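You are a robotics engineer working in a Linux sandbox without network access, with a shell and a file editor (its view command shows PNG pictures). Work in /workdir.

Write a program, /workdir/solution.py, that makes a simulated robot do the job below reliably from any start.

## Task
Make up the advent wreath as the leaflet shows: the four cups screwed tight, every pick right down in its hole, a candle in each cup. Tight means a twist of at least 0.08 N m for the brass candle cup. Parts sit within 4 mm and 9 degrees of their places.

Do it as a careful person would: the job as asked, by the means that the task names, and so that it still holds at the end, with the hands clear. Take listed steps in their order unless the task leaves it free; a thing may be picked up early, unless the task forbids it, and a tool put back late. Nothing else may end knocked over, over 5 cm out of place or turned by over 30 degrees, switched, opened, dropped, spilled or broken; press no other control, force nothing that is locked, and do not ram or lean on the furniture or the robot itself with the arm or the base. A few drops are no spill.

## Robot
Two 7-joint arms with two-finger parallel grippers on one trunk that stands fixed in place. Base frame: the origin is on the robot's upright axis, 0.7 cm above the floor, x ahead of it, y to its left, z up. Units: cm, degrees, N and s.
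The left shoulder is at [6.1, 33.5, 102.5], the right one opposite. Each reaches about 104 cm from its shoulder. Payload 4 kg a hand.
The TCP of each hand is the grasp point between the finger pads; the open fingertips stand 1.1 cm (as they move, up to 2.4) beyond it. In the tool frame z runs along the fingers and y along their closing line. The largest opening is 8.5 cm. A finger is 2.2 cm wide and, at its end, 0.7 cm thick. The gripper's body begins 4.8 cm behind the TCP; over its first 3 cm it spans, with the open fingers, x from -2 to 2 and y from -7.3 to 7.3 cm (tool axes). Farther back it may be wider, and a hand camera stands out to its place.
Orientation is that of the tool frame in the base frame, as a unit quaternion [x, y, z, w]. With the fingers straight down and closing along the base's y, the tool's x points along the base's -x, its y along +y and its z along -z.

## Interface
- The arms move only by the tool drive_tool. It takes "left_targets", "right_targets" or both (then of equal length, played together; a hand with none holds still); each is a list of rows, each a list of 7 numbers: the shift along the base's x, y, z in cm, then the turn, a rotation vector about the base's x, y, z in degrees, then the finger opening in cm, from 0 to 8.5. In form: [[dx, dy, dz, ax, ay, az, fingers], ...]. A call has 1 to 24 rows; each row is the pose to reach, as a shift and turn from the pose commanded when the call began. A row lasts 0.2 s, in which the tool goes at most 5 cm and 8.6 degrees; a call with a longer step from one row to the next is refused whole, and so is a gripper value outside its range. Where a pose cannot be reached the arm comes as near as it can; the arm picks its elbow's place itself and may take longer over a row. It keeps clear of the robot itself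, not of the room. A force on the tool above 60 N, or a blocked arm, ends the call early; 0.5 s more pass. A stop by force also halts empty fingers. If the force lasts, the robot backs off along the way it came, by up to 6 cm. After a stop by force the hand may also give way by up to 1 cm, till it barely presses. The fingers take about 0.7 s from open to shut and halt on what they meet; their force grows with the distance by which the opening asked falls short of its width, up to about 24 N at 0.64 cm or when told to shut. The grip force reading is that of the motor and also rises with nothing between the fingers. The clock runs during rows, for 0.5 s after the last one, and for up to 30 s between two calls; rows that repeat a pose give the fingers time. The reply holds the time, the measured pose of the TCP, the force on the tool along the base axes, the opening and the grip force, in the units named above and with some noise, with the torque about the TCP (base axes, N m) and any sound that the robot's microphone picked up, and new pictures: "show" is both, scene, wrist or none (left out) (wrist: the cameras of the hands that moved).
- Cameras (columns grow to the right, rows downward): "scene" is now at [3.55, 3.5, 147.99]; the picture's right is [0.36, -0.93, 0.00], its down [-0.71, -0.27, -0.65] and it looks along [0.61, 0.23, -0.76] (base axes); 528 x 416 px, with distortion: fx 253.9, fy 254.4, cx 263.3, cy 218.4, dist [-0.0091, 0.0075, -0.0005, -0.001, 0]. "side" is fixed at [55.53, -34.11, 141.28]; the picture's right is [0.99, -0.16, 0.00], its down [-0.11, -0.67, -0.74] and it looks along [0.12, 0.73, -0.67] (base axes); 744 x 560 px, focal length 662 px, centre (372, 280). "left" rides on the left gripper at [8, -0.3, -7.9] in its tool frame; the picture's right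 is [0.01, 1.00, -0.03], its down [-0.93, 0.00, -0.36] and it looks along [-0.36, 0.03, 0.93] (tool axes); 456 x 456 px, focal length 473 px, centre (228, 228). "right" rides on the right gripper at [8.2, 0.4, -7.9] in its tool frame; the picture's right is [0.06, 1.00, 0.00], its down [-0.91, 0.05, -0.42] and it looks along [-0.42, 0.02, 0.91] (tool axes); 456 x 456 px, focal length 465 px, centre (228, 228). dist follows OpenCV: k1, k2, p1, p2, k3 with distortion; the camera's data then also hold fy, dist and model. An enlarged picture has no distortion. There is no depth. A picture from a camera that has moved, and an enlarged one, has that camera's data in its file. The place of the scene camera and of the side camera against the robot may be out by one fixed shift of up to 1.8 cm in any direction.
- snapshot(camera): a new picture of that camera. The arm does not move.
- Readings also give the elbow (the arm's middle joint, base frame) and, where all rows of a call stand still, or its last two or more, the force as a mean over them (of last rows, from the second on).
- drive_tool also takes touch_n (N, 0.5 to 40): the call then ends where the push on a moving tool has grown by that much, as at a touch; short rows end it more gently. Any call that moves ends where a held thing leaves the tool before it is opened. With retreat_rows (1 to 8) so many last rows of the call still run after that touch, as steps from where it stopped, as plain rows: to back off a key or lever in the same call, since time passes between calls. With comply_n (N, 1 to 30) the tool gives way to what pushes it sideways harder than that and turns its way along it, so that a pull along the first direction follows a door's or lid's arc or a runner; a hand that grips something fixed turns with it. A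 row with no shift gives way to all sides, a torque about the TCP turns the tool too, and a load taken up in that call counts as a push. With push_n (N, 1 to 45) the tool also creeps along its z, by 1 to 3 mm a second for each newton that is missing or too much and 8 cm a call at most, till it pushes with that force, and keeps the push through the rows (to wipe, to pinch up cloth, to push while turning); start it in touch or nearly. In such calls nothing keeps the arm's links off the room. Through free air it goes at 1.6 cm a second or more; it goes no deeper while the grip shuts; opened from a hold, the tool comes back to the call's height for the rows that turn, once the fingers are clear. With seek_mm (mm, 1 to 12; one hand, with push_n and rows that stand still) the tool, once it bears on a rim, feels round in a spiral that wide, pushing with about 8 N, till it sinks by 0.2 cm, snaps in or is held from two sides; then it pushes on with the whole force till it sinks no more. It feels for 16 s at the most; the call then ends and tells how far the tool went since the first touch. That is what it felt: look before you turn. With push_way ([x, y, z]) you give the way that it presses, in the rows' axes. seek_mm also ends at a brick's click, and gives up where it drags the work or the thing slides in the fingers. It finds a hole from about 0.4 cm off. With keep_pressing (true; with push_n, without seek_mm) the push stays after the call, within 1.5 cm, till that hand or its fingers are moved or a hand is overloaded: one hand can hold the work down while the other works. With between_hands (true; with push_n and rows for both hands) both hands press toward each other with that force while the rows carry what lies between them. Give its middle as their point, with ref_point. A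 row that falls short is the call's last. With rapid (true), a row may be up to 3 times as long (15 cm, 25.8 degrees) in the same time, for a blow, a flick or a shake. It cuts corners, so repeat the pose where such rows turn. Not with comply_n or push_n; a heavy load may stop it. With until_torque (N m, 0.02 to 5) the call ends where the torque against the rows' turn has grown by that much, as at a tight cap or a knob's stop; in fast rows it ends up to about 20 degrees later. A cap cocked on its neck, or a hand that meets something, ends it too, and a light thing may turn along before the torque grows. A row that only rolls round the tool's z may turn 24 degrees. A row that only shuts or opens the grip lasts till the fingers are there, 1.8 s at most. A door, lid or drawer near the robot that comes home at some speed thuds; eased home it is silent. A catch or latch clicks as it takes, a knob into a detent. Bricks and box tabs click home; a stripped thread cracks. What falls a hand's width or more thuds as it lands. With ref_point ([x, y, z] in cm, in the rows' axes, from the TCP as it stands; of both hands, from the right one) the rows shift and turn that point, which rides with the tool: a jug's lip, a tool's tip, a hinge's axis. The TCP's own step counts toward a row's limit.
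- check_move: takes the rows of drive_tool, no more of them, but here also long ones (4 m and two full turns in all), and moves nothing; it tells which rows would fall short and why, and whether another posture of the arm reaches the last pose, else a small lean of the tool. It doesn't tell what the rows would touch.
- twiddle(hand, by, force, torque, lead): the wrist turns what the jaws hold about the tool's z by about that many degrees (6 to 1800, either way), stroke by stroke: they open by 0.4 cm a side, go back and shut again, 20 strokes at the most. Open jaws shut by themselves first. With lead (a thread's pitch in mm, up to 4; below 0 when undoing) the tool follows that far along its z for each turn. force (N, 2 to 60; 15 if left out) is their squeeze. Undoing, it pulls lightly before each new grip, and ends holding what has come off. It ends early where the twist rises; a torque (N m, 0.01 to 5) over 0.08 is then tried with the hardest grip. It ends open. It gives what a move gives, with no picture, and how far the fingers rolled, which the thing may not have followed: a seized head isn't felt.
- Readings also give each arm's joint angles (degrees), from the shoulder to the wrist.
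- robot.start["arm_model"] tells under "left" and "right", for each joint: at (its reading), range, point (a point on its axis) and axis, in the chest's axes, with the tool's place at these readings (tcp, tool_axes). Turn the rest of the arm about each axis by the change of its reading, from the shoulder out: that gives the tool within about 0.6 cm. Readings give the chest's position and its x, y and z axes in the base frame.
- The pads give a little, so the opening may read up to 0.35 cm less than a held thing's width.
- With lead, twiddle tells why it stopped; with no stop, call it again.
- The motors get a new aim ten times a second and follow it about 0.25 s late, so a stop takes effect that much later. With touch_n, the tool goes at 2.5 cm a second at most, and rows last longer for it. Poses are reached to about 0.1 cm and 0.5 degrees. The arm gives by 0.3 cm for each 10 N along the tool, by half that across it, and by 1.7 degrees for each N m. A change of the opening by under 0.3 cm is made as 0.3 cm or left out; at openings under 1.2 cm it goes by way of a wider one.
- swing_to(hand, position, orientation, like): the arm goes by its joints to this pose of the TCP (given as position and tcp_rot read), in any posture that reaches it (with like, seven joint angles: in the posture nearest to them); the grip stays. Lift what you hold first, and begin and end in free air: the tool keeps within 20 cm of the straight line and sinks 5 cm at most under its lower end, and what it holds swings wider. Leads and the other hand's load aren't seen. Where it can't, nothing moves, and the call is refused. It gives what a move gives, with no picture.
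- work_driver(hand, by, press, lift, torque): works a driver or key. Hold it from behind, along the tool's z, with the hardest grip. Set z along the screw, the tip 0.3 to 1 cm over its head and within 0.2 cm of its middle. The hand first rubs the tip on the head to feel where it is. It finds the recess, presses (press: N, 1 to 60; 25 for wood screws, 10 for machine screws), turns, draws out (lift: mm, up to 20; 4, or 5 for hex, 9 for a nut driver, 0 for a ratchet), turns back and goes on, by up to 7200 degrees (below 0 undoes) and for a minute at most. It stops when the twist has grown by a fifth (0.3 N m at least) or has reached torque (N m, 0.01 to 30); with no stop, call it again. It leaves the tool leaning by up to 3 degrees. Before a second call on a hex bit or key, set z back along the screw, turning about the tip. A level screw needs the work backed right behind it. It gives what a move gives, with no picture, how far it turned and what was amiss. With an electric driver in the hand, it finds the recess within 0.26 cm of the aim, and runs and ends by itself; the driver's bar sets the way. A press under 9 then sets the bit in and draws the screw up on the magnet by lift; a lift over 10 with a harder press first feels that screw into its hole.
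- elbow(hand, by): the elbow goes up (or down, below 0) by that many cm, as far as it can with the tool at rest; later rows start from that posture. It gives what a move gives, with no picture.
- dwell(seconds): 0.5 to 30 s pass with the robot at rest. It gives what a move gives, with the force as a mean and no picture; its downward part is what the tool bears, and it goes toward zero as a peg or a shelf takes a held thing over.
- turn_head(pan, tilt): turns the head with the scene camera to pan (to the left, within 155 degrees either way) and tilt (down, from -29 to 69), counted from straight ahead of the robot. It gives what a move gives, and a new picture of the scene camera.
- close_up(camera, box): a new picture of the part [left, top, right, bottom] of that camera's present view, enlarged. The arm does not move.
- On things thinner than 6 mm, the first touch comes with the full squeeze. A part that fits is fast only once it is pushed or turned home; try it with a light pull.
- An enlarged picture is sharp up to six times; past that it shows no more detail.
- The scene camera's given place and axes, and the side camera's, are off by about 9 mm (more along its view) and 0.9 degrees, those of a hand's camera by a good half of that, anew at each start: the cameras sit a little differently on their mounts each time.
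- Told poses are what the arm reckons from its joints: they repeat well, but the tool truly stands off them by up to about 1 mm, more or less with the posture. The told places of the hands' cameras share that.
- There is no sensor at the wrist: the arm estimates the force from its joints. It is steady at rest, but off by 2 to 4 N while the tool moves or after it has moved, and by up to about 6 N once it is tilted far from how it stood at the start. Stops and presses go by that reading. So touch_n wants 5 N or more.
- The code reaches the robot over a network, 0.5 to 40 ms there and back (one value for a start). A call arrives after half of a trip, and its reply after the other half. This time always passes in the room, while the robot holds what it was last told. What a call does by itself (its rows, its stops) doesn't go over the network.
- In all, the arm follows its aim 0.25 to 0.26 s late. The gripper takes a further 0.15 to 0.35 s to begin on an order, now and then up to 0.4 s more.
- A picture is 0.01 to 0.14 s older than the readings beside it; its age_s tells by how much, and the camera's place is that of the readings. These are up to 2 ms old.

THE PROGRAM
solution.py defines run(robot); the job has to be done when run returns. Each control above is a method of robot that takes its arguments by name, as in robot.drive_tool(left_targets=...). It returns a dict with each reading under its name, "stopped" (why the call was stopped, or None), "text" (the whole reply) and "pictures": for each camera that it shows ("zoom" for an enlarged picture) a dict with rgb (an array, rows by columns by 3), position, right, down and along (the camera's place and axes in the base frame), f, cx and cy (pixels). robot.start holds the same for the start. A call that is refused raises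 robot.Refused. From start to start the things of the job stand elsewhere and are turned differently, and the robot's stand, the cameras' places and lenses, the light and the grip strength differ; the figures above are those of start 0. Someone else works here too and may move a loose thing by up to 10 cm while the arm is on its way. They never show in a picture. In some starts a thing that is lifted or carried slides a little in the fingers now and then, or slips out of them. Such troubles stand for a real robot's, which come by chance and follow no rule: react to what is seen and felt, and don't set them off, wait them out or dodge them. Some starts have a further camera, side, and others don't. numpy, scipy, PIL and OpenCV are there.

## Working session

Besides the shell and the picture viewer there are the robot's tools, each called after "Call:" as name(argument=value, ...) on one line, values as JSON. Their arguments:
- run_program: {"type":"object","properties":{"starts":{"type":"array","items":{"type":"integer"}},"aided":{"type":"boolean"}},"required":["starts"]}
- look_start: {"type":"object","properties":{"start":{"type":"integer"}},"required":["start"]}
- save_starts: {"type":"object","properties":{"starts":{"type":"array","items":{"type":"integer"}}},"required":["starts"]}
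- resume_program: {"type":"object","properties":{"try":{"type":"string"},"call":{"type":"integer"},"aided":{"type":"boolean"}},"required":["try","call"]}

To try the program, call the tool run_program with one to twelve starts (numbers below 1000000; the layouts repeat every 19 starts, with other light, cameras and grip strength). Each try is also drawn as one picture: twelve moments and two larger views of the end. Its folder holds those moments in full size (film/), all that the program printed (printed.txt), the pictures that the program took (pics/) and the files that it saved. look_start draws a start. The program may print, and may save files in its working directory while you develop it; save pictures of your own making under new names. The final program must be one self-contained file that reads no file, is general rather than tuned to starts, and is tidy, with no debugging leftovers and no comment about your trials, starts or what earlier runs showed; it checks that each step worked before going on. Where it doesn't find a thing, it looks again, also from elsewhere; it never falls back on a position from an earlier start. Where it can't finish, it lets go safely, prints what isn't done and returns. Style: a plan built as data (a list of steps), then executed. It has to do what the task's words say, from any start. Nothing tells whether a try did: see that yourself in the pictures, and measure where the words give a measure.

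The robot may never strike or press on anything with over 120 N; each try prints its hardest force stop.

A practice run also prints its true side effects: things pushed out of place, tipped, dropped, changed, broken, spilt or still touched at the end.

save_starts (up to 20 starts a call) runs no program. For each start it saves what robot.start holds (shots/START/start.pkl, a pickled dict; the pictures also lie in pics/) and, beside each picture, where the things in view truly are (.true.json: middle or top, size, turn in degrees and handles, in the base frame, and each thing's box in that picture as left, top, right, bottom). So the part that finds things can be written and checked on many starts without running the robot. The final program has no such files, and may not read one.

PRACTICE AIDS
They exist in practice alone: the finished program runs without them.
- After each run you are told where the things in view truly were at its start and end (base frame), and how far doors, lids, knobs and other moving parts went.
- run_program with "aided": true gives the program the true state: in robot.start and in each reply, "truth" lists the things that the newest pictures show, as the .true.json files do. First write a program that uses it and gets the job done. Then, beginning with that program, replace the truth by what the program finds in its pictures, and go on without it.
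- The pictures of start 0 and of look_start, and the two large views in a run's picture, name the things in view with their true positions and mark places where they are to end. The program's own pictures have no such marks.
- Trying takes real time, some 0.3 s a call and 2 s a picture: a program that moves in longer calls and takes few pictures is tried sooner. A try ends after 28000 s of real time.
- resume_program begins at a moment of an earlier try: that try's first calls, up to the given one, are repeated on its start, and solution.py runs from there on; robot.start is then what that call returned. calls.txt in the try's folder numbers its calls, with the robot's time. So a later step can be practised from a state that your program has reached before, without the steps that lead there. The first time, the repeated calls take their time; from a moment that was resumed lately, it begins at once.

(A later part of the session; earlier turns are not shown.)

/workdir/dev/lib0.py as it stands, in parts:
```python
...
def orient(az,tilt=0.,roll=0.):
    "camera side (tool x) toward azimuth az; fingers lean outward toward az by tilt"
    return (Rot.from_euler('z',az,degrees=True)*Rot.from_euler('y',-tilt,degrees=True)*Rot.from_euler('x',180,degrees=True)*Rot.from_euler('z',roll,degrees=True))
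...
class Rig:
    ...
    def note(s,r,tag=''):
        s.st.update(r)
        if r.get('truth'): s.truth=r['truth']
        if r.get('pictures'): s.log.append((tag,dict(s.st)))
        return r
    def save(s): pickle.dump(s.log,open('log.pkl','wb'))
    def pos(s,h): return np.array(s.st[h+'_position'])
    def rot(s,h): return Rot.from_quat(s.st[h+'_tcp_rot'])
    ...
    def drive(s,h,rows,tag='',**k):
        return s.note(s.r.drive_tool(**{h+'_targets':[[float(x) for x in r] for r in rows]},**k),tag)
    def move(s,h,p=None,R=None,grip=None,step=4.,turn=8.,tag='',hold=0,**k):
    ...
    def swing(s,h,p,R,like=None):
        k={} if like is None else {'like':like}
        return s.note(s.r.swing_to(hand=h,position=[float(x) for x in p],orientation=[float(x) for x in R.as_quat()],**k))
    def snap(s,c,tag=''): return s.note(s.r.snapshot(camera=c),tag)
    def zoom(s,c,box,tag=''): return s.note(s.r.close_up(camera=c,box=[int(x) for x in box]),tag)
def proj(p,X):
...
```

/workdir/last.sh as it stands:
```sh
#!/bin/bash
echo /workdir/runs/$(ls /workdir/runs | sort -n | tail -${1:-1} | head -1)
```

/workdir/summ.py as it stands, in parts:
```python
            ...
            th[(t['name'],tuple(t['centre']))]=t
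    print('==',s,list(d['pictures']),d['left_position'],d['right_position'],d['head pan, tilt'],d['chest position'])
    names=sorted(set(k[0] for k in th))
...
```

View /workdir/v/a.png

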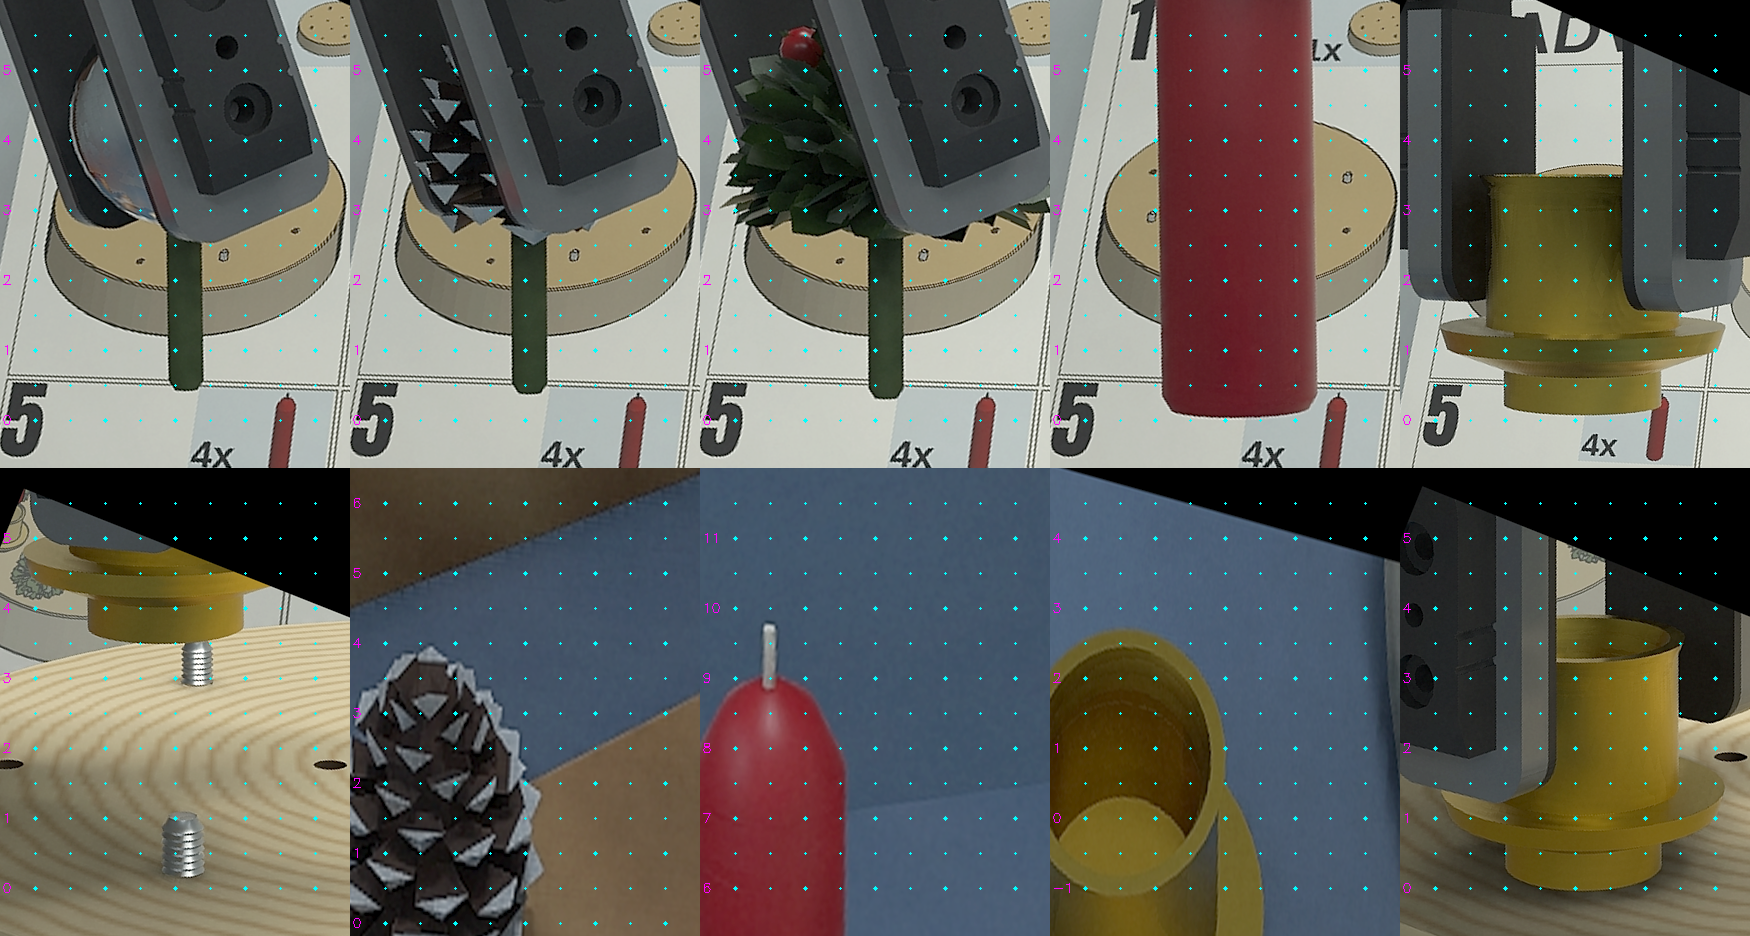

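```bash
mkdir -p /workdir/src; cd /workdir/src; cat > a_base.py <<'E'
"""Makes up the advent wreath: cups screwed on, picks pushed home, candles set in.

Units are cm, degrees, N and N m; places are in the robot's base frame.
"""
from dataclasses import dataclass, field, replace
from itertools import combinations, product

import cv2
import numpy as np
from scipy.ndimage import map_coordinates
from scipy.optimize import least_squares
from scipy.spatial.transform import Rotation

# ---------------------------------------------------------------- the kit
# Its proportions for a slice of 22 cm; the true size is measured at the start.
SLICE_RADIUS, SLICE_THICKNESS = 11.0, 5.0
INNER_RING, OUTER_RING, STUD_RING = 3.13, 8.47, 7.6
HOLE_RADIUS, HOLE_DEPTH = 0.27, 2.05
STUD_HEIGHT, THREAD_LENGTH, THREAD_PITCH = 0.8, 0.28, 0.1
CUP_HEIGHT, CUP_DEPTH, FLANGE_HEIGHT = 3.2, 2.0, 1.15
RACK_HEIGHT = 2.6
LEAFLET_LEAN = 24.0


@dataclass(frozen=True)
class Shape:
    profile: tuple      # (height over the foot, radius) along the part's axis
    grip_height: float
    grip_width: float


SHAPES = {
    "cup": Shape(((0, 1.1), (0.55, 1.1), (0.85, 1.95), (1.1, 2.0), (1.15, 1.35), (3.0, 1.35),
                  (3.2, 1.42)), 2.1, 2.7),
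    "ball": Shape(((0, 0.25), (2.3, 0.25), (2.77, 1.13), (3.3, 1.48), (3.9, 1.6), (4.5, 1.48),
                   (5.03, 1.13), (5.38, 0.6), (5.5, 0.0)), 3.9, 3.17),
    "cone": Shape(((0, 0.25), (2.2, 0.25), (2.4, 1.35), (3.0, 1.55), (3.8, 1.5), (4.9, 1.2),
                   (5.8, 0.6), (6.1, 0.0)), 3.8, 2.95),
    "boxwood": Shape(((0, 0.25), (2.2, 0.25), (2.4, 2.05), (3.1, 2.15), (4.1, 1.9), (4.8, 1.4),
                      (5.4, 0.0)), 3.8, 4.3),
    "candle": Shape(((0, 0.95), (0.2, 1.08), (9.0, 1.08), (9.9, 0.55), (10.2, 0.1),
                     (11.0, 0.08)), 7.2, 2.16),
}

# ---------------------------------------------------------------- the robot
UPPER_ARM, FOREARM, WRIST_TO_TCP = 42.1, 31.4, 31.0
NEAREST_WRIST, FARTHEST_WRIST = 29.0, 71.5
MAX_OPENING = 8.5
UP = np.array([0.0, 0.0, 1.0])


class Setback(Exception):
    """A step went wrong in a way that a fresh look and another try may mend."""


# ---------------------------------------------------------------- geometry
def norm(v):
    return np.linalg.norm(v, axis=-1)


def unit(v):
    return v / norm(v)[..., None]


def wrap(angle, period=360.0):
    return (angle + period / 2) % period - period / 2


def heading(azimuth):
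    a = np.radians(azimuth)
    return np.stack([np.cos(a), np.sin(a), np.zeros_like(a)], -1)


def azimuth_of(v):
    return np.degrees(np.arctan2(v[..., 1], v[..., 0]))


def angle_between(a, b):
    return np.degrees(np.arctan2(norm(np.cross(a, b)), np.sum(a * b, -1)))


def turn(rotvec):
    return Rotation.from_rotvec(rotvec, degrees=True).as_matrix()


def rotvec_of(matrix):
    return Rotation.from_matrix(matrix).as_rotvec(degrees=True)


def swing(a, b):
    """The rotation vector that takes direction a to direction b by the shortest way."""
    axis = np.cross(a, b)
    return axis / max(norm(axis), 1e-9) * angle_between(a, b)


def tool_axes(azimuth, tilt=0.0, roll=0.0):
    """Fingers down with the camera toward the azimuth, then leaning that way, then rolled."""
    return Rotation.from_euler("ZYZ", [azimuth, 180 - tilt, 180 + roll], degrees=True).as_matrix()


@dataclass(frozen=True)
class Pose:
    place: np.ndarray
    axes: np.ndarray

    def __matmul__(self, other):
        return Pose(self.apply(other.place), self.axes @ other.axes)

    def apply(self, points):
        return points @ self.axes.T + self.place

    def inverse(self):
        return Pose(-self.place @ self.axes, self.axes.T)

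    def shifted(self, by):
        return Pose(self.place + by, self.axes)

    def turned(self, rotvec, pivot):
        matrix = turn(rotvec)
        return Pose(pivot + matrix @ (self.place - pivot), matrix @ self.axes)

    @property
    def wrist(self):
        return self.place - WRIST_TO_TCP * self.axes[:, 2]


@dataclass(eq=False)
class Part:
    kind: str
    scale: float
    foot: np.ndarray
    axis: np.ndarray = field(default_factory=UP.copy)

    @property
    def profile(self):
        return self.scale * np.array(SHAPES[self.kind].profile)

    @property
    def width(self):
        return self.scale * SHAPES[self.kind].grip_width

    @property
    def middle(self):
        """The point on the axis that the fingers close on."""
        return self.at(SHAPES[self.kind].grip_height)

    @property
    def upright(self):
        return angle_between(self.axis, UP) < 15

    def at(self, height):
        return self.foot + self.scale * height * self.axis

    def moved(self, pose):
        return Part(self.kind, self.scale, pose.apply(self.foot), pose.axes @ self.axis)

    def rings(self, count, profile=None):
        """Points round the part's surface: one ring for each step of the profile."""
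        height, radius = (self.profile if profile is None else profile).T[..., None, None]
        round_about = heading(np.arange(count) * 360 / count) @ turn(swing(UP, self.axis)).T
        return self.foot + height * self.axis + radius * round_about

    def skin(self):
        height, radius = self.profile.T
        steps = np.union1d(height, np.arange(0, height[-1], 1.5))
        return self.rings(8, np.c_[steps, np.interp(steps, height, radius)]).reshape(-1, 3)

    def distance(self, points):
        """How far the points are from the part; below 0 inside it."""
        along = (points - self.foot) @ self.axis
        out = norm(points - self.foot - along[..., None] * self.axis)
        profile = self.profile
        return np.min([cylinder_distance(out, along, (r0 + r1) / 2, h0, h1)
                       for (h0, r0), (h1, r1) in zip(profile, profile[1:])], axis=0)


def cylinder_distance(out, along, radius, low, high):
    side, end = out - radius, np.maximum(low - along, along - high)
    return np.hypot(np.maximum(side, 0), np.maximum(end, 0)) + np.minimum(np.maximum(side, end), 0)


@dataclass(frozen=True)
class Slice:
    centre: np.ndarray      # of the top face
    yaw: float              # toward hole number 0 of either ring
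    scale: float

    def ring(self, radius, offset=0.0):
        return self.centre + self.scale * radius * heading(self.yaw + offset + 90.0 * np.arange(4))

    @property
    def holes(self):
        return np.vstack([self.ring(INNER_RING), self.ring(OUTER_RING)])

    @property
    def studs(self):
        return self.ring(STUD_RING, 45.0)

    @property
    def radius(self):
        return self.scale * SLICE_RADIUS

    @property
    def table_height(self):
        return self.centre[2] - self.scale * SLICE_THICKNESS


def fingertip_reach(opening):
    """How far the fingertips stand beyond the TCP."""
    return np.sqrt(32.66 - (opening / 2 - 0.6) ** 2) - 3.315


def hand_points(opening):
    """Points on the fingers, the gripper's body, the camera and the wrist, in the tool frame."""
    tip, gap = fingertip_reach(opening), opening / 2
    finger = ((0, 0.7, 1.1), (0.7, 1.2, 1.1), (1.6, 1.45, 1.1), (2.6, 1.55, 1.1), (3.6, 1.8, 1.2),
              (4.6, 2.9, 1.4), (6.0, 3.2, 1.6))
    points = [(x * half, side * (gap + y * thick), tip - back) for (back, thick, half), x, y, side
              in product(finger, (-1, 0, 1), (0, 1), (-1, 1))]
    points += product((-2, 2), (-7, -4.5, -2, 0, 2, 4.5, 7), (-5, -8))
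    points += product((5, 7.5, 10), (-2.2, 0, 2.2), (-7, -10.5))
    wrist = [radius * heading(np.arange(0, 360, 45.0)) + z * UP
             for z, radius in ((-9, 4.5), (-13, 6.5), (-18, 7.5), (-25, 5), (-31, 5))]
    return np.vstack([np.array(points, float), *wrist])


E
cat > c_arm.py <<'E'
# ---------------------------------------------------------------- one arm
class Arm:
    """Moves one hand and takes pictures with its camera."""

    def __init__(self, robot, name, readings):
        self.robot, self.name, self.readings = robot, name, readings
        self.side = 1 if name == "left" else -1
        chest = Pose(np.array(readings["chest position"]), np.array(readings["chest axes"]).T)
        self.shoulder = chest.apply(np.array(readings["arm_model"][name]["point"][1]))
        self.opening = MAX_OPENING
        picture = View.of(readings["pictures"][name])
        self.lens = replace(picture, pose=self.pose.inverse() @ picture.pose)
        self.correction = Pose(np.zeros(3), np.eye(3))
        self.load = None        # the held part, in the tool frame
        self.parked = False

    # ---- readings
    def reading(self, key):
        return np.array(self.readings[f"{self.name}_{key}"])

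    @property
    def pose(self):
        axes = Rotation.from_quat(self.reading("tcp_rot")).as_matrix()
        return Pose(self.reading("position"), axes)

    @property
    def width(self):
        return float(self.reading("width"))

    @property
    def held(self):
        return self.load.moved(self.pose)

    @property
    def mount(self):
        return self.lens.pose @ self.correction

    def call(self, control, **arguments):
        reply = getattr(self.robot, control)(**arguments)
        self.readings.update(reply)
        return reply

    # ---- reach
    def bearing(self, point):
        return azimuth_of(point - self.shoulder)

    def lean_and_twist(self, pose):
        """The tool's lean from straight down, and its camera's azimuth before that lean.

        The azimuth is counted so that it never passes the stop of the last joint."""
        lean = swing(-UP, pose.axes[:, 2])
        bearing = self.bearing(pose.wrist)
        return lean, bearing + wrap(azimuth_of(turn(-lean) @ pose.axes[:, 0]) - bearing)

    def reaches(self, pose):
        twist = self.lean_and_twist(pose)[1] - self.bearing(pose.wrist)
        span = pose.wrist - self.shoulder
        return NEAREST_WRIST < norm(span) < FARTHEST_WRIST and span[0] > 18 and abs(twist) < 150

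    def leaned_into_reach(self, pose, pivot):
        """The pose, leaned about the pivot as far as it takes to bring the wrist within reach."""
        step = np.cross(heading(self.bearing(pivot)), UP)
        for _ in range(45):
            if norm(pose.wrist - self.shoulder) < FARTHEST_WRIST + 0.5:
                break
            pose = pose.turned(step, pivot)
        return pose

    def posture(self, pose):
        """Joint angles that give about this pose with the elbow up."""
        span = pose.wrist - self.shoulder
        length = min(norm(span), UPPER_ARM + FOREARM - 0.1)
        at_shoulder, at_elbow = np.degrees(np.arccos([
            (UPPER_ARM ** 2 + length ** 2 - FOREARM ** 2) / (2 * UPPER_ARM * length),
            (length ** 2 - UPPER_ARM ** 2 - FOREARM ** 2) / (2 * UPPER_ARM * FOREARM)]))
        raised, bearing = angle_between(span, UP) - at_shoulder, azimuth_of(span)
        bent = angle_between(pose.axes[:, 2], UP) - raised - at_elbow
        twist = self.lean_and_twist(pose)[1] - bearing
        return [-self.side * bearing, raised, 0.0, at_elbow, 0.0, bent, -self.side * twist]

    # ---- moves
    def line(self, start, end, step=4.5, turn_step=8.0):
        """Poses from start to end, close enough together for one row each."""
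        (lean0, twist0), (lean1, twist1) = self.lean_and_twist(start), self.lean_and_twist(end)
        angle = norm(lean1 - lean0) + abs(twist1 - twist0)
        count = int(np.ceil(max(norm(end.place - start.place) / step, angle / turn_step, 1)))
        return [Pose(start.place + t * (end.place - start.place),
                     turn(lean0 + t * (lean1 - lean0)) @ tool_axes(twist0 + t * (twist1 - twist0)))
                for t in np.arange(1, count + 1) / count]

    def follow(self, poses, **options):
        """Drives through the poses; returns the reply of the last call."""
        for first in range(0, len(poses), 24):
            here = self.pose
            rows = [[*map(float, pose.place - here.place),
                     *map(float, rotvec_of(pose.axes @ here.axes.T)), float(self.opening)]
                    for pose in poses[first:first + 24]]
            reply = self.call("drive_tool", **{f"{self.name}_targets": rows}, **options)
            self.check_load()
            if reply["stopped"]:
                break
        return reply

    def check_load(self):
        if self.load and self.width < 0.5 * self.load.width:
            kind, self.load = self.load.kind, None
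            raise Setback(f"the {kind} slipped out of the fingers")

    def move(self, *waypoints, step=4.5):
        """Goes through free air by way of the waypoints, and checks that the hand got there."""
        corners = [self.pose, *waypoints]
        poses = [pose for a, b in zip(corners, waypoints) for pose in self.line(a, b, step)]
        stopped = self.follow(poses + poses[-1:])["stopped"]
        miss = waypoints[-1].inverse() @ self.pose
        self.parked = False
        if norm(miss.place) > 1.0 or norm(rotvec_of(miss.axes)) > 4:
            raise Setback(f"the {self.name} hand fell short ({stopped or 'out of reach'})")

    def feel(self, end, force=6.0, step=0.3):
        """Goes toward the pose until something is touched; tells whether it was."""
        return bool(self.follow(self.line(self.pose, end, step), touch_n=force)["stopped"])

    def press_down(self, force, **options):
        self.follow([self.pose] * 8, push_n=force, push_way=[0, 0, -1], **options)

    def fingers(self, opening):
        self.opening = min(opening, MAX_OPENING)
        self.follow([self.pose])

    def swing_to(self, pose):
        self.call("swing_to", hand=self.name, position=pose.place.tolist(),
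                  orientation=Rotation.from_matrix(pose.axes).as_quat().tolist(),
                  like=[float(angle) for angle in self.posture(pose)])

    # ---- pictures
    def viewpoint(self, target, distance, axes):
        """The tool's pose with these axes that has the target in the middle of the picture."""
        return Pose(target - axes @ self.mount.apply(distance * UP), axes)

    def corrected(self, picture):
        view = View.of(picture)
        return replace(view, pose=view.pose @ self.correction)

    def look(self):
        return self.corrected(self.call("snapshot", camera=self.name)["pictures"][self.name])

    def look_closely(self, target, radius):
        box = replace(self.lens, pose=self.pose @ self.mount).box_round(target, radius)
        return self.corrected(self.call("close_up", camera=self.name, box=box)["pictures"]["zoom"])


E
cat > b_view.py <<'E'
# ---------------------------------------------------------------- pictures
@dataclass(frozen=True)
class View:
    """A picture with its camera; pixel (0, 0) is the middle of the top left pixel."""
    rgb: np.ndarray
    pose: Pose
    focal: float
    centre: np.ndarray

    @staticmethod
    def of(picture):
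        axes = np.array([picture["right"], picture["down"], picture["along"]], float).T
        pose = Pose(np.array(picture["position"], float), Rotation.from_matrix(axes).as_matrix())
        return View(np.asarray(picture["rgb"]), pose, float(picture["f"]),
                    np.array([picture["cx"], picture["cy"]]) - 0.5)

    @property
    def size(self):
        return np.array(self.rgb.shape[1::-1])

    def project(self, points):
        local = (points - self.pose.place) @ self.pose.axes
        return self.centre + self.focal * local[..., :2] / np.maximum(local[..., 2:], 0.1)

    def rays(self, pixels):
        flat = (pixels - self.centre) / self.focal
        return unit(np.concatenate([flat, np.ones_like(flat[..., :1])], -1) @ self.pose.axes.T)

    def on_level(self, pixels, height):
        """Where the pixels' rays meet the level plane at that height."""
        rays = self.rays(pixels)
        return self.pose.place + rays * (height - self.pose.place[2]) / rays[..., 2:]

    def pixels_per_cm(self, point):
        return self.focal / ((point - self.pose.place) @ self.pose.axes[:, 2])

    def shows(self, points, margin=0.0):
        pixels = self.project(points)
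        return np.all((pixels >= margin) & (pixels <= self.size - 1 - margin), axis=-1)

    def box_round(self, point, radius):
        half = np.minimum(radius * self.pixels_per_cm(point) / self.size[1], 0.5) * self.size
        middle = np.clip(self.project(point), half, self.size - half)
        return [int(round(x)) for x in (*(middle - half), *(middle + half))]


E
cat > /workdir/dev/aided_job.py <<'E'
class Bench:
    def __init__(self):
        self.slice=None; self.loose=[]; self.fitted=[]; self.racks=[]; self.leaflet=None
    def clearance(self, points, ignore=None, floor=True):
        s=self.slice; z=points[...,2]; foot,back=self.leaflet
        lean=np.radians(LEAFLET_LEAN)
        d=[(foot-points)@back*np.cos(lean)+np.minimum(z-s.table_height,32)*np.sin(lean)-1.0]
        if floor:
            d+=[z-s.table_height+.4, cylinder_distance(norm((points-s.centre)[...,:2]),z,s.radius,0,s.centre[2]-.4)]
        best=np.min(d,axis=0)
        for part in self.loose+self.fitted:
            if part is not ignore:
                near=norm(points-part.middle)<12
                best[near]=np.minimum(best[near],part.distance(points[near]))
        return best

def grip_pose(part, az, tilt):
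    axes=tool_axes(az,tilt); t=np.radians(tilt)
    if part.kind=='cup':
        inset=.7; point=part.at(FLANGE_HEIGHT)+UP*(.2+inset*np.cos(t)+1.1*np.sin(t))
    else:
        inset=1.3 if part.kind=='candle' else 1.0; point=part.middle
    return Pose(point-axes[:,2]*(fingertip_reach(part.width)-inset),axes)

NAMES={'cup':'brass candle cup','ball':'silver ball pick','cone':'frosted cone pick','boxwood':'boxwood pick','candle':'tall red candle'}
class Job:
    def __init__(self, robot):
        self.robot=robot; self.readings=dict(robot.start)
        self.arms=[Arm(robot,n,self.readings) for n in ('left','right')]
        self.bench=Bench(); self.rng=np.random.default_rng(0)
    def true(self): return self.robot.truth
    def true_slice(self):
        t=self.true()[0]; s=t['size'][0]/22
        self.bench.slice=Slice(np.array(t['centre'][:2]+[t['centre'][2]+2.1*s]),t['yaw'],s)
    def true_part(self,i):
        t=self.true()[i]; kind=[k for k,v in NAMES.items() if v==t['name']][0]; s=self.bench.slice.scale
        p=Part(kind,s,np.array(t['centre'])-UP*SHAPES[kind].profile[-1][0]*s/2); p.i=i; p.tilt=t['tilt']; return p
    def other(self,arm): return self.arms[arm is self.arms[0]]
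    def travel(self, arm, goal, ignore=None):
        pts=hand_points(max(arm.opening,arm.width))
        if arm.load: pts=np.vstack([pts,arm.load.skin()])
        here=arm.pose
        ends=[self.bench.clearance(p.apply(pts),ignore).min() for p in (here,goal)]
        for h in max(here.place[2],goal.place[2])+np.arange(0,25,1.5):
            a,b=[arm.leaned_into_reach(p.shifted((h-p.place[2])*UP),p.place+(h-p.place[2])*UP) for p in (here,goal)]
            way=np.array([p.apply(pts) for p in [a]+arm.line(a,b,1.5)])
            if self.bench.clearance(way,ignore).min()>1.5: break
        arm.move(a,b,goal)
    def park(self,arm,first=False):
        if arm.parked: return
        az=arm.side*5.
        pose=Pose(arm.shoulder+36*heading(az)+UP*0,tool_axes(az,10))
        while self.bench.clearance(pose.apply(hand_points(8.5))).min()<4 and abs(az)<40:
            az-=arm.side*5; pose=Pose(arm.shoulder+36*heading(az),tool_axes(az,10))
        if not first: self.travel(arm,pose)
        q=arm.reading('joint angles'); 
        if first or abs(q-arm.posture(pose)).max()>40:
            print('  swing',arm.name,q); arm.swing_to(pose)
        arm.parked=True
    def above(self,arm,target,distance,az=None):
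        az=arm.bearing(target) if az is None else az
        return arm.leaned_into_reach(arm.viewpoint(target,distance,tool_axes(az,24)),target)
    def plan(self,part,goal):
        best=(np.inf,)
        for arm in self.arms:
            for tilt in range(0,51,5):
                res=[]
                for thing,extra in ((part,1.6),(goal,.9)):
                    b=arm.bearing(thing.foot); offs=np.arange(-130,131,10.)
                    poses=[grip_pose(thing,b+o,tilt) for o in offs]
                    ok=np.array([arm.reaches(p) and arm.reaches(p.shifted(4*UP)) for p in poses])
                    if not ok.any(): break
                    pts=hand_points(part.width+extra); pts=np.array([p.apply(pts) for p in poses])
                    c=self.bench.clearance(np.concatenate([pts,pts+2*UP],1),part).min(1)
                    cost=np.where(ok,100*np.maximum(0,.8-c)**2+(offs/60)**2*(1+tilt/15),np.inf)
                    if thing is goal and part.kind=='cup':
                        good=ok&(c>.5)&(abs(offs)<=(130 if tilt<=10 else 70)); m=len(offs)//2
                        if not good[m]: break
                        hi=m+np.argmin(np.r_[good[m:],False])-1; lo=m-np.argmin(np.r_[good[m::-1],False])+1
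                        if hi-lo<4: break
                        res.append((600/(offs[hi]-offs[lo]),b+offs[hi],offs[hi]-offs[lo]))
                    else: res.append((cost.min(),b+offs[cost.argmin()],c[cost.argmin()]))
                else:
                    cost=res[0][0]+res[1][0]+(tilt/20)**2
                    if cost<best[0]: best=(cost,arm,tilt,res[0][1],res[1][1],res[0][2],res[1][2])
        return best
    def watch_pose(self,obs,arm,target):
        best=(np.inf,None); pts=hand_points(8.5); w=arm.pose
        wp=np.vstack([w.apply(hand_points(4)[::4]),np.linspace(w.wrist,arm.reading('elbow'),6)])
        for da,tilt,roll,dist in product(range(-45,46,15),(45,55),(120,135,150),(26,31)):
            pose=obs.viewpoint(target,dist,tool_axes(obs.bearing(target)+da,tilt,obs.side*roll))
            if not obs.reaches(pose): continue
            P=pose.apply(pts[::2]); c=self.bench.clearance(P).min(); gap=norm(P[:,None]-wp).min()
            ray=(pose@obs.mount).axes[:,2]; elev=90-angle_between(ray,-UP)
            cost=max(0,4-c)**2+.2*max(0,12-gap)**2+((elev-18)/8)**2+((norm(pose.wrist-obs.shoulder)-45)/12)**2+(da/40)**2+(ray@heading(arm.bearing(target)))**2*2
            if cost<best[0]: best=(cost,pose,da,tilt,roll,dist,c,gap,elev,norm(pose.wrist-obs.shoulder))
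        print('  watch',np.array([best[0],*best[2:]]))
        return best[1]
    def fit(self,i,goal_of):
        self.true_slice(); part=self.true_part(i)
        self.bench.loose=[self.true_part(j) for j in self.todo if j!=i]+[part]
        if part.tilt>10: print('  LYING',part.tilt); return
        cost,arm,tilt,az0,az1,c0,c1=self.plan(part,goal_of()); obs=self.other(arm)
        print(i,part.kind,part.foot,arm.name,'tilt',tilt,np.array([cost,az0,az1,c0,c1]),'t',self.readings['time_s'])
        self.robot.mark(part=i,arm=arm.name,phase='approach')
        self.park(obs)
        for k in range(3):
            arm.opening=8.5
            self.travel(arm,self.above(arm,part.middle,19,arm.bearing(part.foot)+np.clip(wrap(az0-arm.bearing(part.foot)),-40,40))); self.robot.mark(phase='look'); arm.look()
            new=self.true_part(i)
            if norm(new.foot-part.foot)<.3: break
            print('  MOVED',part.foot,new.foot); return self.fit(i,goal_of)
        grip=grip_pose(part,az0,tilt); arm.opening=part.width+1.6
        self.robot.mark(phase='descend')
        self.travel(arm,grip.shifted(4.5*UP),part)
        if arm.feel(grip,8,.5): raise Setback('touched')
        arm.fingers(0); arm.load=part.moved(arm.pose.inverse()); arm.load.foot[1]=0; arm.check_load(); self.bench.loose.remove(part)
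        self.robot.mark(phase='gripped',load=arm.load); arm.look(); print('  width',arm.width/part.scale)
        self.robot.mark(phase='carry')
        arm.move(arm.pose.shifted(3.5*UP),step=.7)
        self.true_slice(); goal=goal_of(); s=goal.scale
        depth={'cup':STUD_HEIGHT,'candle':CUP_DEPTH}.get(part.kind,HOLE_DEPTH)*s
        def over(az,h):
            ax=tool_axes(az,tilt); return Pose(goal.foot+UP*(depth+h)-ax@arm.load.foot,ax)
        b=arm.bearing(goal.foot)
        self.travel(arm,over(az1-np.sign(wrap(az1-b)+.1)*50,4.5))
        target=arm.held.foot+UP*.5
        self.travel(obs,self.watch_pose(obs,arm,target-2*UP))
        self.robot.mark(phase='gauge'); obs.look_closely(target,5)
        arm.move(over(az1,4.5)); obs.look_closely(target,5); arm.look()
        self.robot.mark(phase='insert')
        self.true_slice(); goal=goal_of()
        err=self.true_part(i).foot-arm.held.foot; print('  in-hand err',err,self.true()[i]['tilt'])
        a=self.rng.uniform(0,360); miss=heading(a)*self.rng.choice([0,.1,.2,.3])
        arm.move(over(az1,.7).shifted(miss-err)); 
        arm.feel(arm.pose.shifted(goal.foot+miss-err-arm.held.foot-.1*UP),6,.15)
        def state(): return self.true_part(i).foot-goal.foot,self.true()[i]['tilt'],arm.reading('ft_force'),self.readings['time_s']
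        print('  miss',norm(miss).round(2),'felt',*state())
        if (arm.held.foot+err-goal.foot)[2]>depth-.3:
            arm.press_down(8,seek_mm=5); print('  seek',*state(),self.readings['stopped'],np.array(self.true()[0]['centre'][:2])-self.bench.slice.centre[:2])
        arm.press_down(10); print('  pressed',*state())
        if part.kind=='cup':
            self.robot.mark(phase='screw'); arm.load=None
            total=0; pivot=goal.foot-err; start=arm.pose.shifted(.05*UP); stops=0
            while total<1500 and stops<2:
                here=arm.pose; n=int(np.ceil(c1/8))
                r=arm.follow([here.turned(-UP*c1*k/n,pivot).shifted(-UP*THREAD_PITCH*c1*k/n/360) for k in range(1,n+1)],until_torque=.2)
                done=arm.lean_and_twist(here)[1]-arm.lean_and_twist(arm.pose)[1]; total+=done
                print('   stroke',round(done),round(total),(r['stopped'] or '')[:70],self.true()[i]['centre'],self.true()[i]['yaw'],self.true()[0]['centre'][:2],self.true()[0]['yaw'],arm.reading('ft_force'),arm.reading('wrist_torque'),arm.width)
                stops=stops+1 if r['stopped'] else 0
                arm.fingers(part.width+1.1)
                if stops<2:
                    back=start.shifted(-UP*THREAD_PITCH*total/360); n=int(np.ceil(done/8))+1
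                    arm.follow([back.turned(-UP*done*k/n,pivot) for k in range(n-1,-1,-1)]); arm.fingers(0)
        else:
            arm.load=None; arm.fingers(part.width+.9)
        self.robot.mark(phase='leave')
        arm.move(arm.pose.shifted(5*UP)); arm.opening=8.5
        self.bench.fitted.append(goal); self.true_slice()
        self.travel(arm,self.above(arm,self.bench.slice.centre,30)); self.robot.mark(phase='check'); arm.look()
        goal=goal_of(); print('  end',*state())
    def main(self):
        self.true_slice(); b=self.bench; self.todo=list(range(1,16))
        b.loose=[self.true_part(i) for i in self.todo]
        mean=lambda k:np.mean([p.foot for p in b.loose if p.kind==k],0)
        back=unit(np.cross(mean('candle')-mean('boxwood'),UP)); back[2]=0
        b.leaflet=((mean('candle')+mean('boxwood'))/2+back*19,back)
        for arm in self.arms: self.park(arm,True)
        self.robot.mark(phase='scene'); v=View.of(self.robot.snapshot(camera='scene')['pictures']['scene'])
        for r in (15,36): self.robot.close_up(camera='scene',box=v.box_round(b.slice.centre,r))
        self.robot.close_up(camera='scene',box=v.box_round(b.slice.centre+back*23+UP*8,19))
        for arm in self.arms:
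            C=b.slice.centre; az=arm.bearing(C)
            for da,tilt,roll,dist,off in [(0,24,0,34,0),(0,24,70,30,3),(0,24,-70,30,3),(0,50,0,26,0),(40,30,0,23,0),(-40,30,0,23,0)]:
                T=C+off*heading(az+roll)
                self.travel(arm,arm.leaned_into_reach(arm.viewpoint(T,dist,tool_axes(az+da,tilt,roll)),T)); self.robot.mark(phase='cal',arm=arm.name); arm.look()
            for k in (['cup','cone','candle'] if arm.side>0 else ['cup','boxwood']):
                self.travel(arm,self.above(arm,mean(k),40)); self.robot.mark(phase='survey',arm=arm.name); arm.look()
            self.park(arm)
        s=b.slice.scale; idx=lambda k:[p.i for p in [self.true_part(i) for i in range(1,16)] if p.kind==k]
        order=np.argsort(-b.slice.studs[:,0])
        steps=[(i,lambda k=k:Part('cup',s,b.slice.studs[k])) for i,k in zip(idx('cup'),order)]
        steps+=[(i,lambda k=k,kind=kind:Part(kind,s,b.slice.holes[k]-UP*HOLE_DEPTH*s)) for kind,ks in (('cone',(1,3)),('ball',(0,2)),('boxwood',(4,5,6,7))) for i,k in zip(idx(kind),ks)]
        steps+=[(i,lambda k=k:Part('candle',s,b.slice.studs[k]+UP*(CUP_HEIGHT-CUP_DEPTH)*s)) for i,k in zip(idx('candle'),order[:3])]
        for i,g in steps:
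            try: self.fit(i,g)
            except (Setback,self.robot.Refused) as e:
                print('  SETBACK',e,self.readings['stopped'],self.true()[i],[a.reading('joint angles') for a in self.arms])
                for arm in self.arms:
                    if arm.parked: continue
                    try:
                        arm.load=None; arm.fingers(arm.width+1); arm.move(arm.leaned_into_reach(arm.pose.shifted(8*UP),arm.pose.place+8*UP)); self.park(arm,True)
                    except (Setback,self.robot.Refused) as e: print('  again',e)
            self.todo.remove(i)
        for arm in self.arms: self.park(arm)
def run(robot):
    Job(robot).main()
E
cat > /workdir/dev/wrap.py <<'E'


# ======== dev wrapper
import pickle as _pk, time as _tm, traceback as _tb
np.set_printoptions(precision=2,suppress=True,linewidth=200)
class _Proxy:
    def __init__(s,r):
        s._r=r; s.start=r.start; s.Refused=r.Refused; s.truth=r.start.get('truth'); s._mark={}; s.n=0
        s._log=[dict(name='start',args={},reply=s._slim(r.start),mark={},stack=[])]
    def _slim(s,r): return {k:({c:{a:b for a,b in p.items() if a!='rgb'} for c,p in v.items()} if k=='pictures' else v) for k,v in r.items() if k!='text'}
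    def mark(s,**k): s._mark.update({a:((b.kind,b.foot,b.axis) if isinstance(b,Part) else b) for a,b in k.items()})
    def __getattr__(s,name):
        f=getattr(s._r,name)
        def call(**k):
            s.n+=1; st=[x.name for x in _tb.extract_stack()[4:-1]]
            try: r=f(**k)
            except s.Refused as e:
                s._log.append(dict(name=name,args=k,reply={'refused':str(e)},mark=dict(s._mark),stack=st)); raise
            if r.get('truth') and len(r['truth'])==16: s.truth=r['truth']
            s._log.append(dict(name=name,args=k,reply=s._slim(r),mark=dict(s._mark),stack=st)); return r
        return call
_run=run
def run(robot):
    p=_Proxy(robot); t=_tm.time()
    try: _run(p)
    except Exception: print('CRASH',_tb.format_exc())
    finally:
        _pk.dump(p._log,open('log.pkl','wb')); print('real',_tm.time()-t,'cpu',_tm.process_time()); print(' '*1500)
E
cd /workdir; cat src/a_base.py src/b_view.py src/c_arm.py dev/aided_job.py dev/wrap.py > solution.py; python3 - <<'E'
import sys,pickle; sys.path.insert(0,'/workdir/dev')
from solution import *
from lib0 import orient
print(abs(tool_axes(20,30,40)-orient(20,30,40).as_matrix()).max())
for t,s in pickle.load(open('runs/008_start0/log.pkl','rb'))[:12]: print(len(s['truth']),[x['name'][:3] for x in s['truth']]==[x['name'][:3] for x in pickle.load(open('runs/006_start0/log.pkl','rb'))[0][1]['truth']],end='; ')
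E
```

```text
2.220446049250313e-16
16 True; 16 True; 16 True; 16 True; 16 True; 16 True; 16 True; 16 True; 16 True; 16 True; 16 True; 16 True; 
```

Call:
run_program(starts=[12], aided=true)

```text
start 12: the program ran to its end; ended at 1055 s after 477 calls; force stops 0; side effects: none; picture: runs/009_start12/film.png
truly, at the start (base frame, cm): large birch slice middle [70.1, -0.8, 76.6], turned -83.0 degrees; tall red candle middle [58.9, 24.5, 80.1], turned -90.0 degrees; tall red candle middle [66.5, 24.9, 80.1], turned -103.0 degrees; tall red candle middle [74.0, 25.2, 80.1], turned -165.0 degrees; tall red candle middle [81.6, 25.6, 80.1], turned 153.0 degrees; silver ball pick middle [54.4, 17.3, 77.1], turned -53.0 degrees; boxwood pick middle [55.8, -22.9, 77.1], turned -116.0 degrees; frosted cone pick middle [62.0, 17.0, 77.4], turned 153.0 degrees; boxwood pick middle [63.8, -20.1, 77.1], turned -91.0 degrees; silver ball pick middle [69.5, 16.8, 77.1], turned 133.0 degrees; boxwood pick middle [71.7, -17.4, 77.1], turned -50.0 degrees; frosted cone pick middle [77.1, 16.6, 77.4], turned 83.0 degrees; boxwood pick middle [79.7, -14.6, 77.1], turned 131.0 degrees; brass candle cup middle [53.1, 6.2, 75.2], turned 46.0 degrees; brass candle cup middle [51.6, -1.9, 75.2], turned 61.0 degrees; brass candle cup middle [54.8, -7.3, 75.2], turned -87.0 degrees
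truly, at the end (base frame, cm): large birch slice middle [72.0, 0.0, 76.6], turned -68.0 degrees; tall red candle middle [84.5, -12.9, 74.6], turned -174.0 degrees; tall red candle middle [75.3, 7.5, 86.4], turned -118.0 degrees; tall red candle middle [68.7, -7.6, 86.1], turned 173.0 degrees; tall red candle middle [81.6, 25.6, 80.1], turned 153.0 degrees; silver ball pick middle [73.3, -3.0, 79.7], turned -84.0 degrees; boxwood pick middle [76.2, -30.0, 76.2], turned 16.0 degrees; frosted cone pick middle [75.1, 1.2, 80.0], turned 137.0 degrees; boxwood pick middle [80.4, 3.3, 79.7], turned -69.0 degrees; silver ball pick middle [70.8, 3.1, 79.7], turned 83.0 degrees; boxwood pick middle [68.6, 8.4, 79.7], turned 0.0 degrees; frosted cone pick middle [71.7, -6.1, 80.5], turned -93.0 degrees; boxwood pick middle [63.6, -3.4, 79.7], turned -176.0 degrees; brass candle cup middle [79.5, -3.3, 80.9], turned 170.0 degrees; brass candle cup middle [75.2, 7.5, 80.9], turned 69.0 degrees; brass candle cup middle [68.8, -7.6, 80.6], turned -74.0 degrees
]
  in-hand err [0.   0.03 0.01] 1
  miss 0.3 felt [-0.31 -0.17  2.38] 1 [ 0.1 -0.8  2. ] 975.0
  seek [-0.01 -0.27  0.28] 3 [-1.1 -0.5  1.3] 987.2 stopped in row 8 (left hand): it sank and bears again, or is held from two sides; the commanded pose is now the measured one [0. 0.]
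  pressed [-0.01 -0.27  0.28] 2 [-4.3  0.9 10.4] 989.4
  end [ 0.09 -0.07  0.28] 0 [-0.7 -1.3  1.3] 993.9
3 candle [74.   25.2  74.15] left tilt 15 [  0.56  -6.98 -33.17   5.     4.16] t 993.9
  width 2.1722689075630255
  watch [  1.35  45.    45.   150.    31.    19.06  13.96  19.2   47.85]
  in-hand err [ 0.03 -0.05 -0.04] 1
  miss 0.1 felt [-0.09  0.17  2.18] 1 [ 0.6 -1.   2.1] 1028.9
  seek [0.11 0.17 0.08] 3 [-0.9 -0.3  0.8] 1039.0 stopped in row 8 (left hand): it sank and bears again, or is held from two sides; the commanded pose is now the measured one [0. 0.]
  pressed [0.21 0.17 0.08] 3 [-3.3  1.   9.8] 1041.1
  end [-0.09 -0.03 -0.02] 0 [-1.9 -0.6 -0.1] 1045.7
real 742.4562475681305 cpu 7.518416064
```

```bash
cd $(/workdir/last.sh); pwd; grep '[^ ]' printed.txt | cut -c1-230 | head -90
```

```text
/workdir/runs/009_start12
  swing left [ -8.9  29.  -41.8  81.4  19.4  77.  146.3]
  swing right [-19.   26.8 -48.6  86.   20.3  76.4 148.7]
13 cup [53.1   6.2  73.47] right tilt 25 [  6.56  40.03  81.34   2.01 120.  ] t 77.1
  width 2.7361344537815127
  watch [  2.28  15.    55.   150.    31.    13.74  10.6   15.3   41.77]
  in-hand err [ 0.09 -0.01 -0.05] 0
  miss 0.2 felt [-0.08 -0.04  0.8 ] 0 [-0.7 -0.8 -0.1] 105.4
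  seek [-0.38 -0.84  0.4 ] 0 [-8.5 -8.6  9.2] 122.7 None [ 0.  -0.5]
  pressed [-0.38 -0.84  0.4 ] 0 [-8.4 -8.4  9.1] 124.8
   stroke 121 121  [76.5, -6.0, 81.0] -41.0 [70.1, -0.8] -84.0 [ -2.7 -15.4   8.1] [ 0.25 -0.44  0.09] 2.88
   stroke 18 139 stopped in row 3 (right hand): the torque grew by the amount asked; th [78.5, -3.8, 80.9] -54.0 [71.3, 0.1] -73.0 [-0.8 -1.3  0.5] [ 0.07 -0.01 -0.09] 0.0
   stroke 120 259  [78.5, -3.8, 81.0] 16.0 [71.3, 0.1] -73.0 [-2.8 -1.5  1.6] [ 0.2  -0.16 -0.07] 0.0
   stroke 25 284 stopped in row 4 (right hand): the torque grew by the amount asked; th [79.4, -3.4, 81.0] -27.0 [71.9, -0.1] -69.0 [0.1 0.2 1.2] [-0.04 -0.1   0.07] 0.0
   stroke 120 404  [79.4, -3.4, 81.0] -27.0 [71.9, -0.1] -69.0 [-0.8 -0.5  0.7] [ 0.22 -0.09 -0.05] 0.0
   stroke 120 524  [79.4, -3.4, 80.9] -42.0 [71.9, -0.1] -69.0 [-0.9 -0.9 -0.8] [ 0.33 -0.47 -0.04] 0.0
   stroke 120 644  [79.4, -3.4, 80.9] -55.0 [71.9, -0.1] -69.0 [ 0.9 -1.6  2.2] [0.47 0.   0.07] 0.0
   stroke 121 765  [79.5, -3.4, 80.9] -70.0 [71.9, -0.1] -69.0 [-0.4 -0.6  0.1] [ 0.06 -0.08 -0.1 ] 0.0
   stroke 120 885  [79.5, -3.4, 80.9] -98.0 [72.0, -0.1] -69.0 [-0.3 -1.1  0.2] [ 0.34 -0.16 -0.07] 0.0
   stroke 120 1006  [79.5, -3.4, 80.9] -108.0 [72.0, -0.1] -69.0 [-0.6 -3.5  0.6] [ 0.59 -0.37  0.09] 0.0
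   stroke 120 1125  [79.5, -3.4, 80.9] -133.0 [72.0, -0.1] -69.0 [ 0.1 -1.1  0.5] [ 0.33 -0.05 -0.12] 0.0
   stroke 76 1202 stopped in row 10 (right hand): the torque grew by the amount asked; t [79.5, -3.4, 80.9] -141.0 [72.0, -0.1] -69.0 [-1.1 -0.6  0.4] [ 0.29 -0.16 -0.04] 0.0
   stroke 120 1322  [79.5, -3.4, 80.9] -141.0 [72.0, -0.1] -69.0 [-0.6 -1.1 -0.2] [ 0.01 -0.35 -0.06] 0.0
   stroke 13 1335 stopped in row 3 (right hand): the torque grew by the amount asked; th [79.5, -3.4, 80.9] -169.0 [72.0, -0.1] -69.0 [-0.8 -2.1  1.1] [ 0.18 -0.21  0.02] 0.0
   stroke 120 1455  [79.5, -3.4, 80.9] -169.0 [72.0, -0.1] -69.0 [-0.1 -1.3  0.8] [ 0.2  -0.36  0.  ] 0.0
   stroke 121 1576  [79.5, -3.3, 80.9] -179.0 [72.0, -0.1] -68.0 [ 0.6 -0.3  0.7] [ 0.07 -0.08  0.15] 0.0
  end [-0.07  0.01  0.3 ] 0 [-0.3 -0.1  2.6] 279.4
14 cup [51.6  -1.9  73.47] left tilt 20 [  6.   -37.79  39.39   2.02 120.  ] t 279.4
  width 2.773109243697479
  watch [  1.59  15.    55.   120.    31.     8.63  11.29  17.67  38.24]
  in-hand err [ 0.02 -0.03  0.01] 0
  miss 0.1 felt [-0.01  0.03  0.4 ] 0 [-2.3 -1.1  5.2] 313.3
  pressed [-0.01  0.03  0.4 ] 0 [-5.4  0.9  9.8] 315.4
   stroke 120 120  [75.2, 7.5, 81.0] 27.0 [72.0, -0.1] -68.0 [ 1.2 -1.8  8.3] [ 0.26  0.22 -0.21] 2.88
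   stroke 120 240  [75.2, 7.5, 80.9] -45.0 [72.0, 0.0] -68.0 [-0.9 -2.3  7.6] [ 0.05 -0.01 -0.02] 2.88
   stroke 120 360  [75.2, 7.5, 80.9] -161.0 [72.0, 0.0] -68.0 [ 5.4 -2.3  3.6] [ 0.03  0.37 -0.22] 2.96
   stroke 45 405 stopped in row 7 (left hand): the torque grew by the amount asked; the [75.2, 7.5, 80.9] 154.0 [72.0, 0.0] -68.0 [-0.5 -0.3  0.4] [ 0.11 -0.15 -0.11] 3.0
   stroke 56 461 stopped in row 8 (left hand): the torque grew by the amount asked; the [75.2, 7.5, 80.9] 92.0 [72.0, 0.0] -68.0 [-0.8  0.8  1.5] [ 0.   -0.1  -0.27] 2.88
  end [-0.01 -0.07  0.3 ] 0 [ 1.1 -1.8  0.4] 362.2
15 cup [54.8  -7.3  73.47] right tilt 0 [  2.31  28.16 152.39   2.03 260.  ] t 362.2
  width 2.7361344537815127
  watch [  2.27   0.    55.   135.    31.    16.53  11.37  18.37  32.5 ]
  in-hand err [ 0.07 -0.06  0.08] 1
  miss 0.0 felt [ 0.01 -0.03  0.4 ] 0 [-0.8 -2.1  0.6] 397.3
  pressed [ 0.01 -0.03  0.4 ] 0 [-6.1 -3.9  9.2] 399.4
   stroke 260 260  [68.8, -7.6, 80.9] 145.0 [72.0, 0.0] -68.0 [-6.4 -5.3  9.1] [ 0.1   0.16 -0.07] 2.88
   stroke 260 520  [68.8, -7.6, 80.9] 47.0 [72.0, 0.0] -68.0 [ 0.5 -4.7  3.4] [ 0.22 -0.11  0.01] 3.0
   stroke 260 781  [68.8, -7.6, 80.8] 145.0 [72.0, 0.0] -68.0 [-0.7 -7.2  2. ] [0.55 0.19 0.06] 2.88
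   stroke 260 1041  [68.8, -7.6, 80.7] -108.0 [72.0, 0.0] -68.0 [-1.3 -6.1  1.8] [ 0.02 -0.2   0.05] 2.88
   stroke 260 1301  [68.8, -7.6, 80.7] 7.0 [72.0, 0.0] -68.0 [-0.1 -8.   0. ] [0.52 0.02 0.01] 2.96
   stroke 84 1385 stopped in row 12 (right hand): the torque grew by the amount asked; t [68.8, -7.6, 80.6] -74.0 [72.0, 0.0] -68.0 [ 1.5 -1.7  1.7] [ 0.18 -0.2  -0.03] 2.88
   stroke 14 1399 stopped in row 4 (right hand): the torque grew by the amount asked; th [68.8, -7.6, 80.6] -74.0 [72.0, 0.0] -68.0 [-0.9 -1.8  1.6] [ 0.28 -0.41 -0.07] 2.92
  end [ 0.01 -0.03 -0.  ] 0 [-1.1 -1.1  1.3] 508.9
7 cone [62.  17.  74.1] right tilt 15 [ 0.56 41.96 26.65  1.62  1.04] t 508.9
  width 2.9487394957983195
  watch [  1.92 -15.    55.   120.    31.     7.78  11.82  22.41  35.45]
  in-hand err [-0.1   0.03  0.06] 0
  miss 0.3 felt [ 0.26 -0.17  2.25] 0 [ 0.8 -0.8  0.3] 545.2
  seek [0.16 0.13 2.05] 6 [ 0.  -2.2 -0.8] 559.3 stopped in row 8 (right hand): it sank and bears again, or is held from two sides; the commanded pose is now the measured one [0. 0.]
  pressed [0.16 0.13 1.35] 6 [-5.8 -5.2 10.6] 561.5
  end [-0.04 -0.07  0.05] 1 [ 0.6 -0.1  0.3] 566.2
11 cone [77.1 16.6 74.1] left tilt 5 [  0.06 -13.38 -28.93   1.45   1.02] t 566.2
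  swing right [ 83.4   1.6  93.7 111.8  -3.1  58.2   6.8]
  width 3.1798319327731095
  watch [  1.56  45.    45.   150.    31.     8.6   11.12  19.2   48.99]
  in-hand err [ 0.01 -0.07 -0.02] 1
  miss 0.3 felt [-0.26 -0.13  2.25] 0 [-0.5  0.   1.6] 606.5
  seek [-0.06  0.47  2.25] 3 [-3.2 -0.3  9.8] 623.6 None [0. 0.]
  pressed [-0.06  0.47  2.25] 3 [-2.6 -0.4  9.9] 625.7
  end [ 3.14 -4.33  0.55] 90 [ 1.  -2.2  0.7] 631.0
5 ball [54.4  17.3  74.12] left tilt 20 [ 23.8  -18.51 -68.56   1.7    0.33] t 631.0
  width 3.1798319327731095
  watch [  1.63  45.    45.   150.    31.     8.97  11.78  19.2   51.72]
  in-hand err [-0.02 -0.08  0.07] 0
  miss 0.2 felt [-0.07  0.04  0.07] 1 [3.1 2.  5.3] 666.6
  pressed [-0.07 -0.06  0.07] 0 [0.9 3.3 9.8] 668.7
  end [-0.07 -0.06  0.07] 0 [ 1.  -1.3  1. ] 674.9
9 ball [69.6  16.8  74.12] left tilt 5 [ 12.36 -14.72 -65.12   1.23   0.46] t 674.9
  width 3.1798319327731095
  watch [  1.54   0.    45.   150.    31.    12.59  11.98  19.2   36.61]
  in-hand err [-0.02 -0.06 -0.07] 1
  miss 0.1 felt [ 0.17 -0.04  2.17] 0 [-1.3  0.   3.2] 707.6
  seek [-0.03 -0.04  0.07] 2 [ 0.4 -0.6  1.5] 713.0 stopped in row 8 (left hand): it sank and bears again, or is held from two sides; the commanded pose is now the measured one [0. 0.]
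  pressed [-0.03 -0.14  0.07] 2 [-3.2  0.5  9.5] 715.1
  end [ 0.07 -0.04  0.07] 0 [-0.4 -0.5 -0.6] 720.7
6 boxwood [ 55.8  -22.9   74.18] right tilt 10 [ 2.87 11.99 59.77  4.37  0.66] t 720.7
  width 4.409243697478991
  watch [  1.57   0.    55.   135.    31.    13.27  11.87  18.37  38.17]
  in-hand err [ 0.05 -0.    0.11] 3
  miss 0.3 felt [ 0.37 -0.    2.43] 2 [0.1 0.  0.6] 754.8
  seek [0.87 0.1  2.43] 3 [ 0.4 -4.7  7.6] 771.9 None [0. 0.]
```

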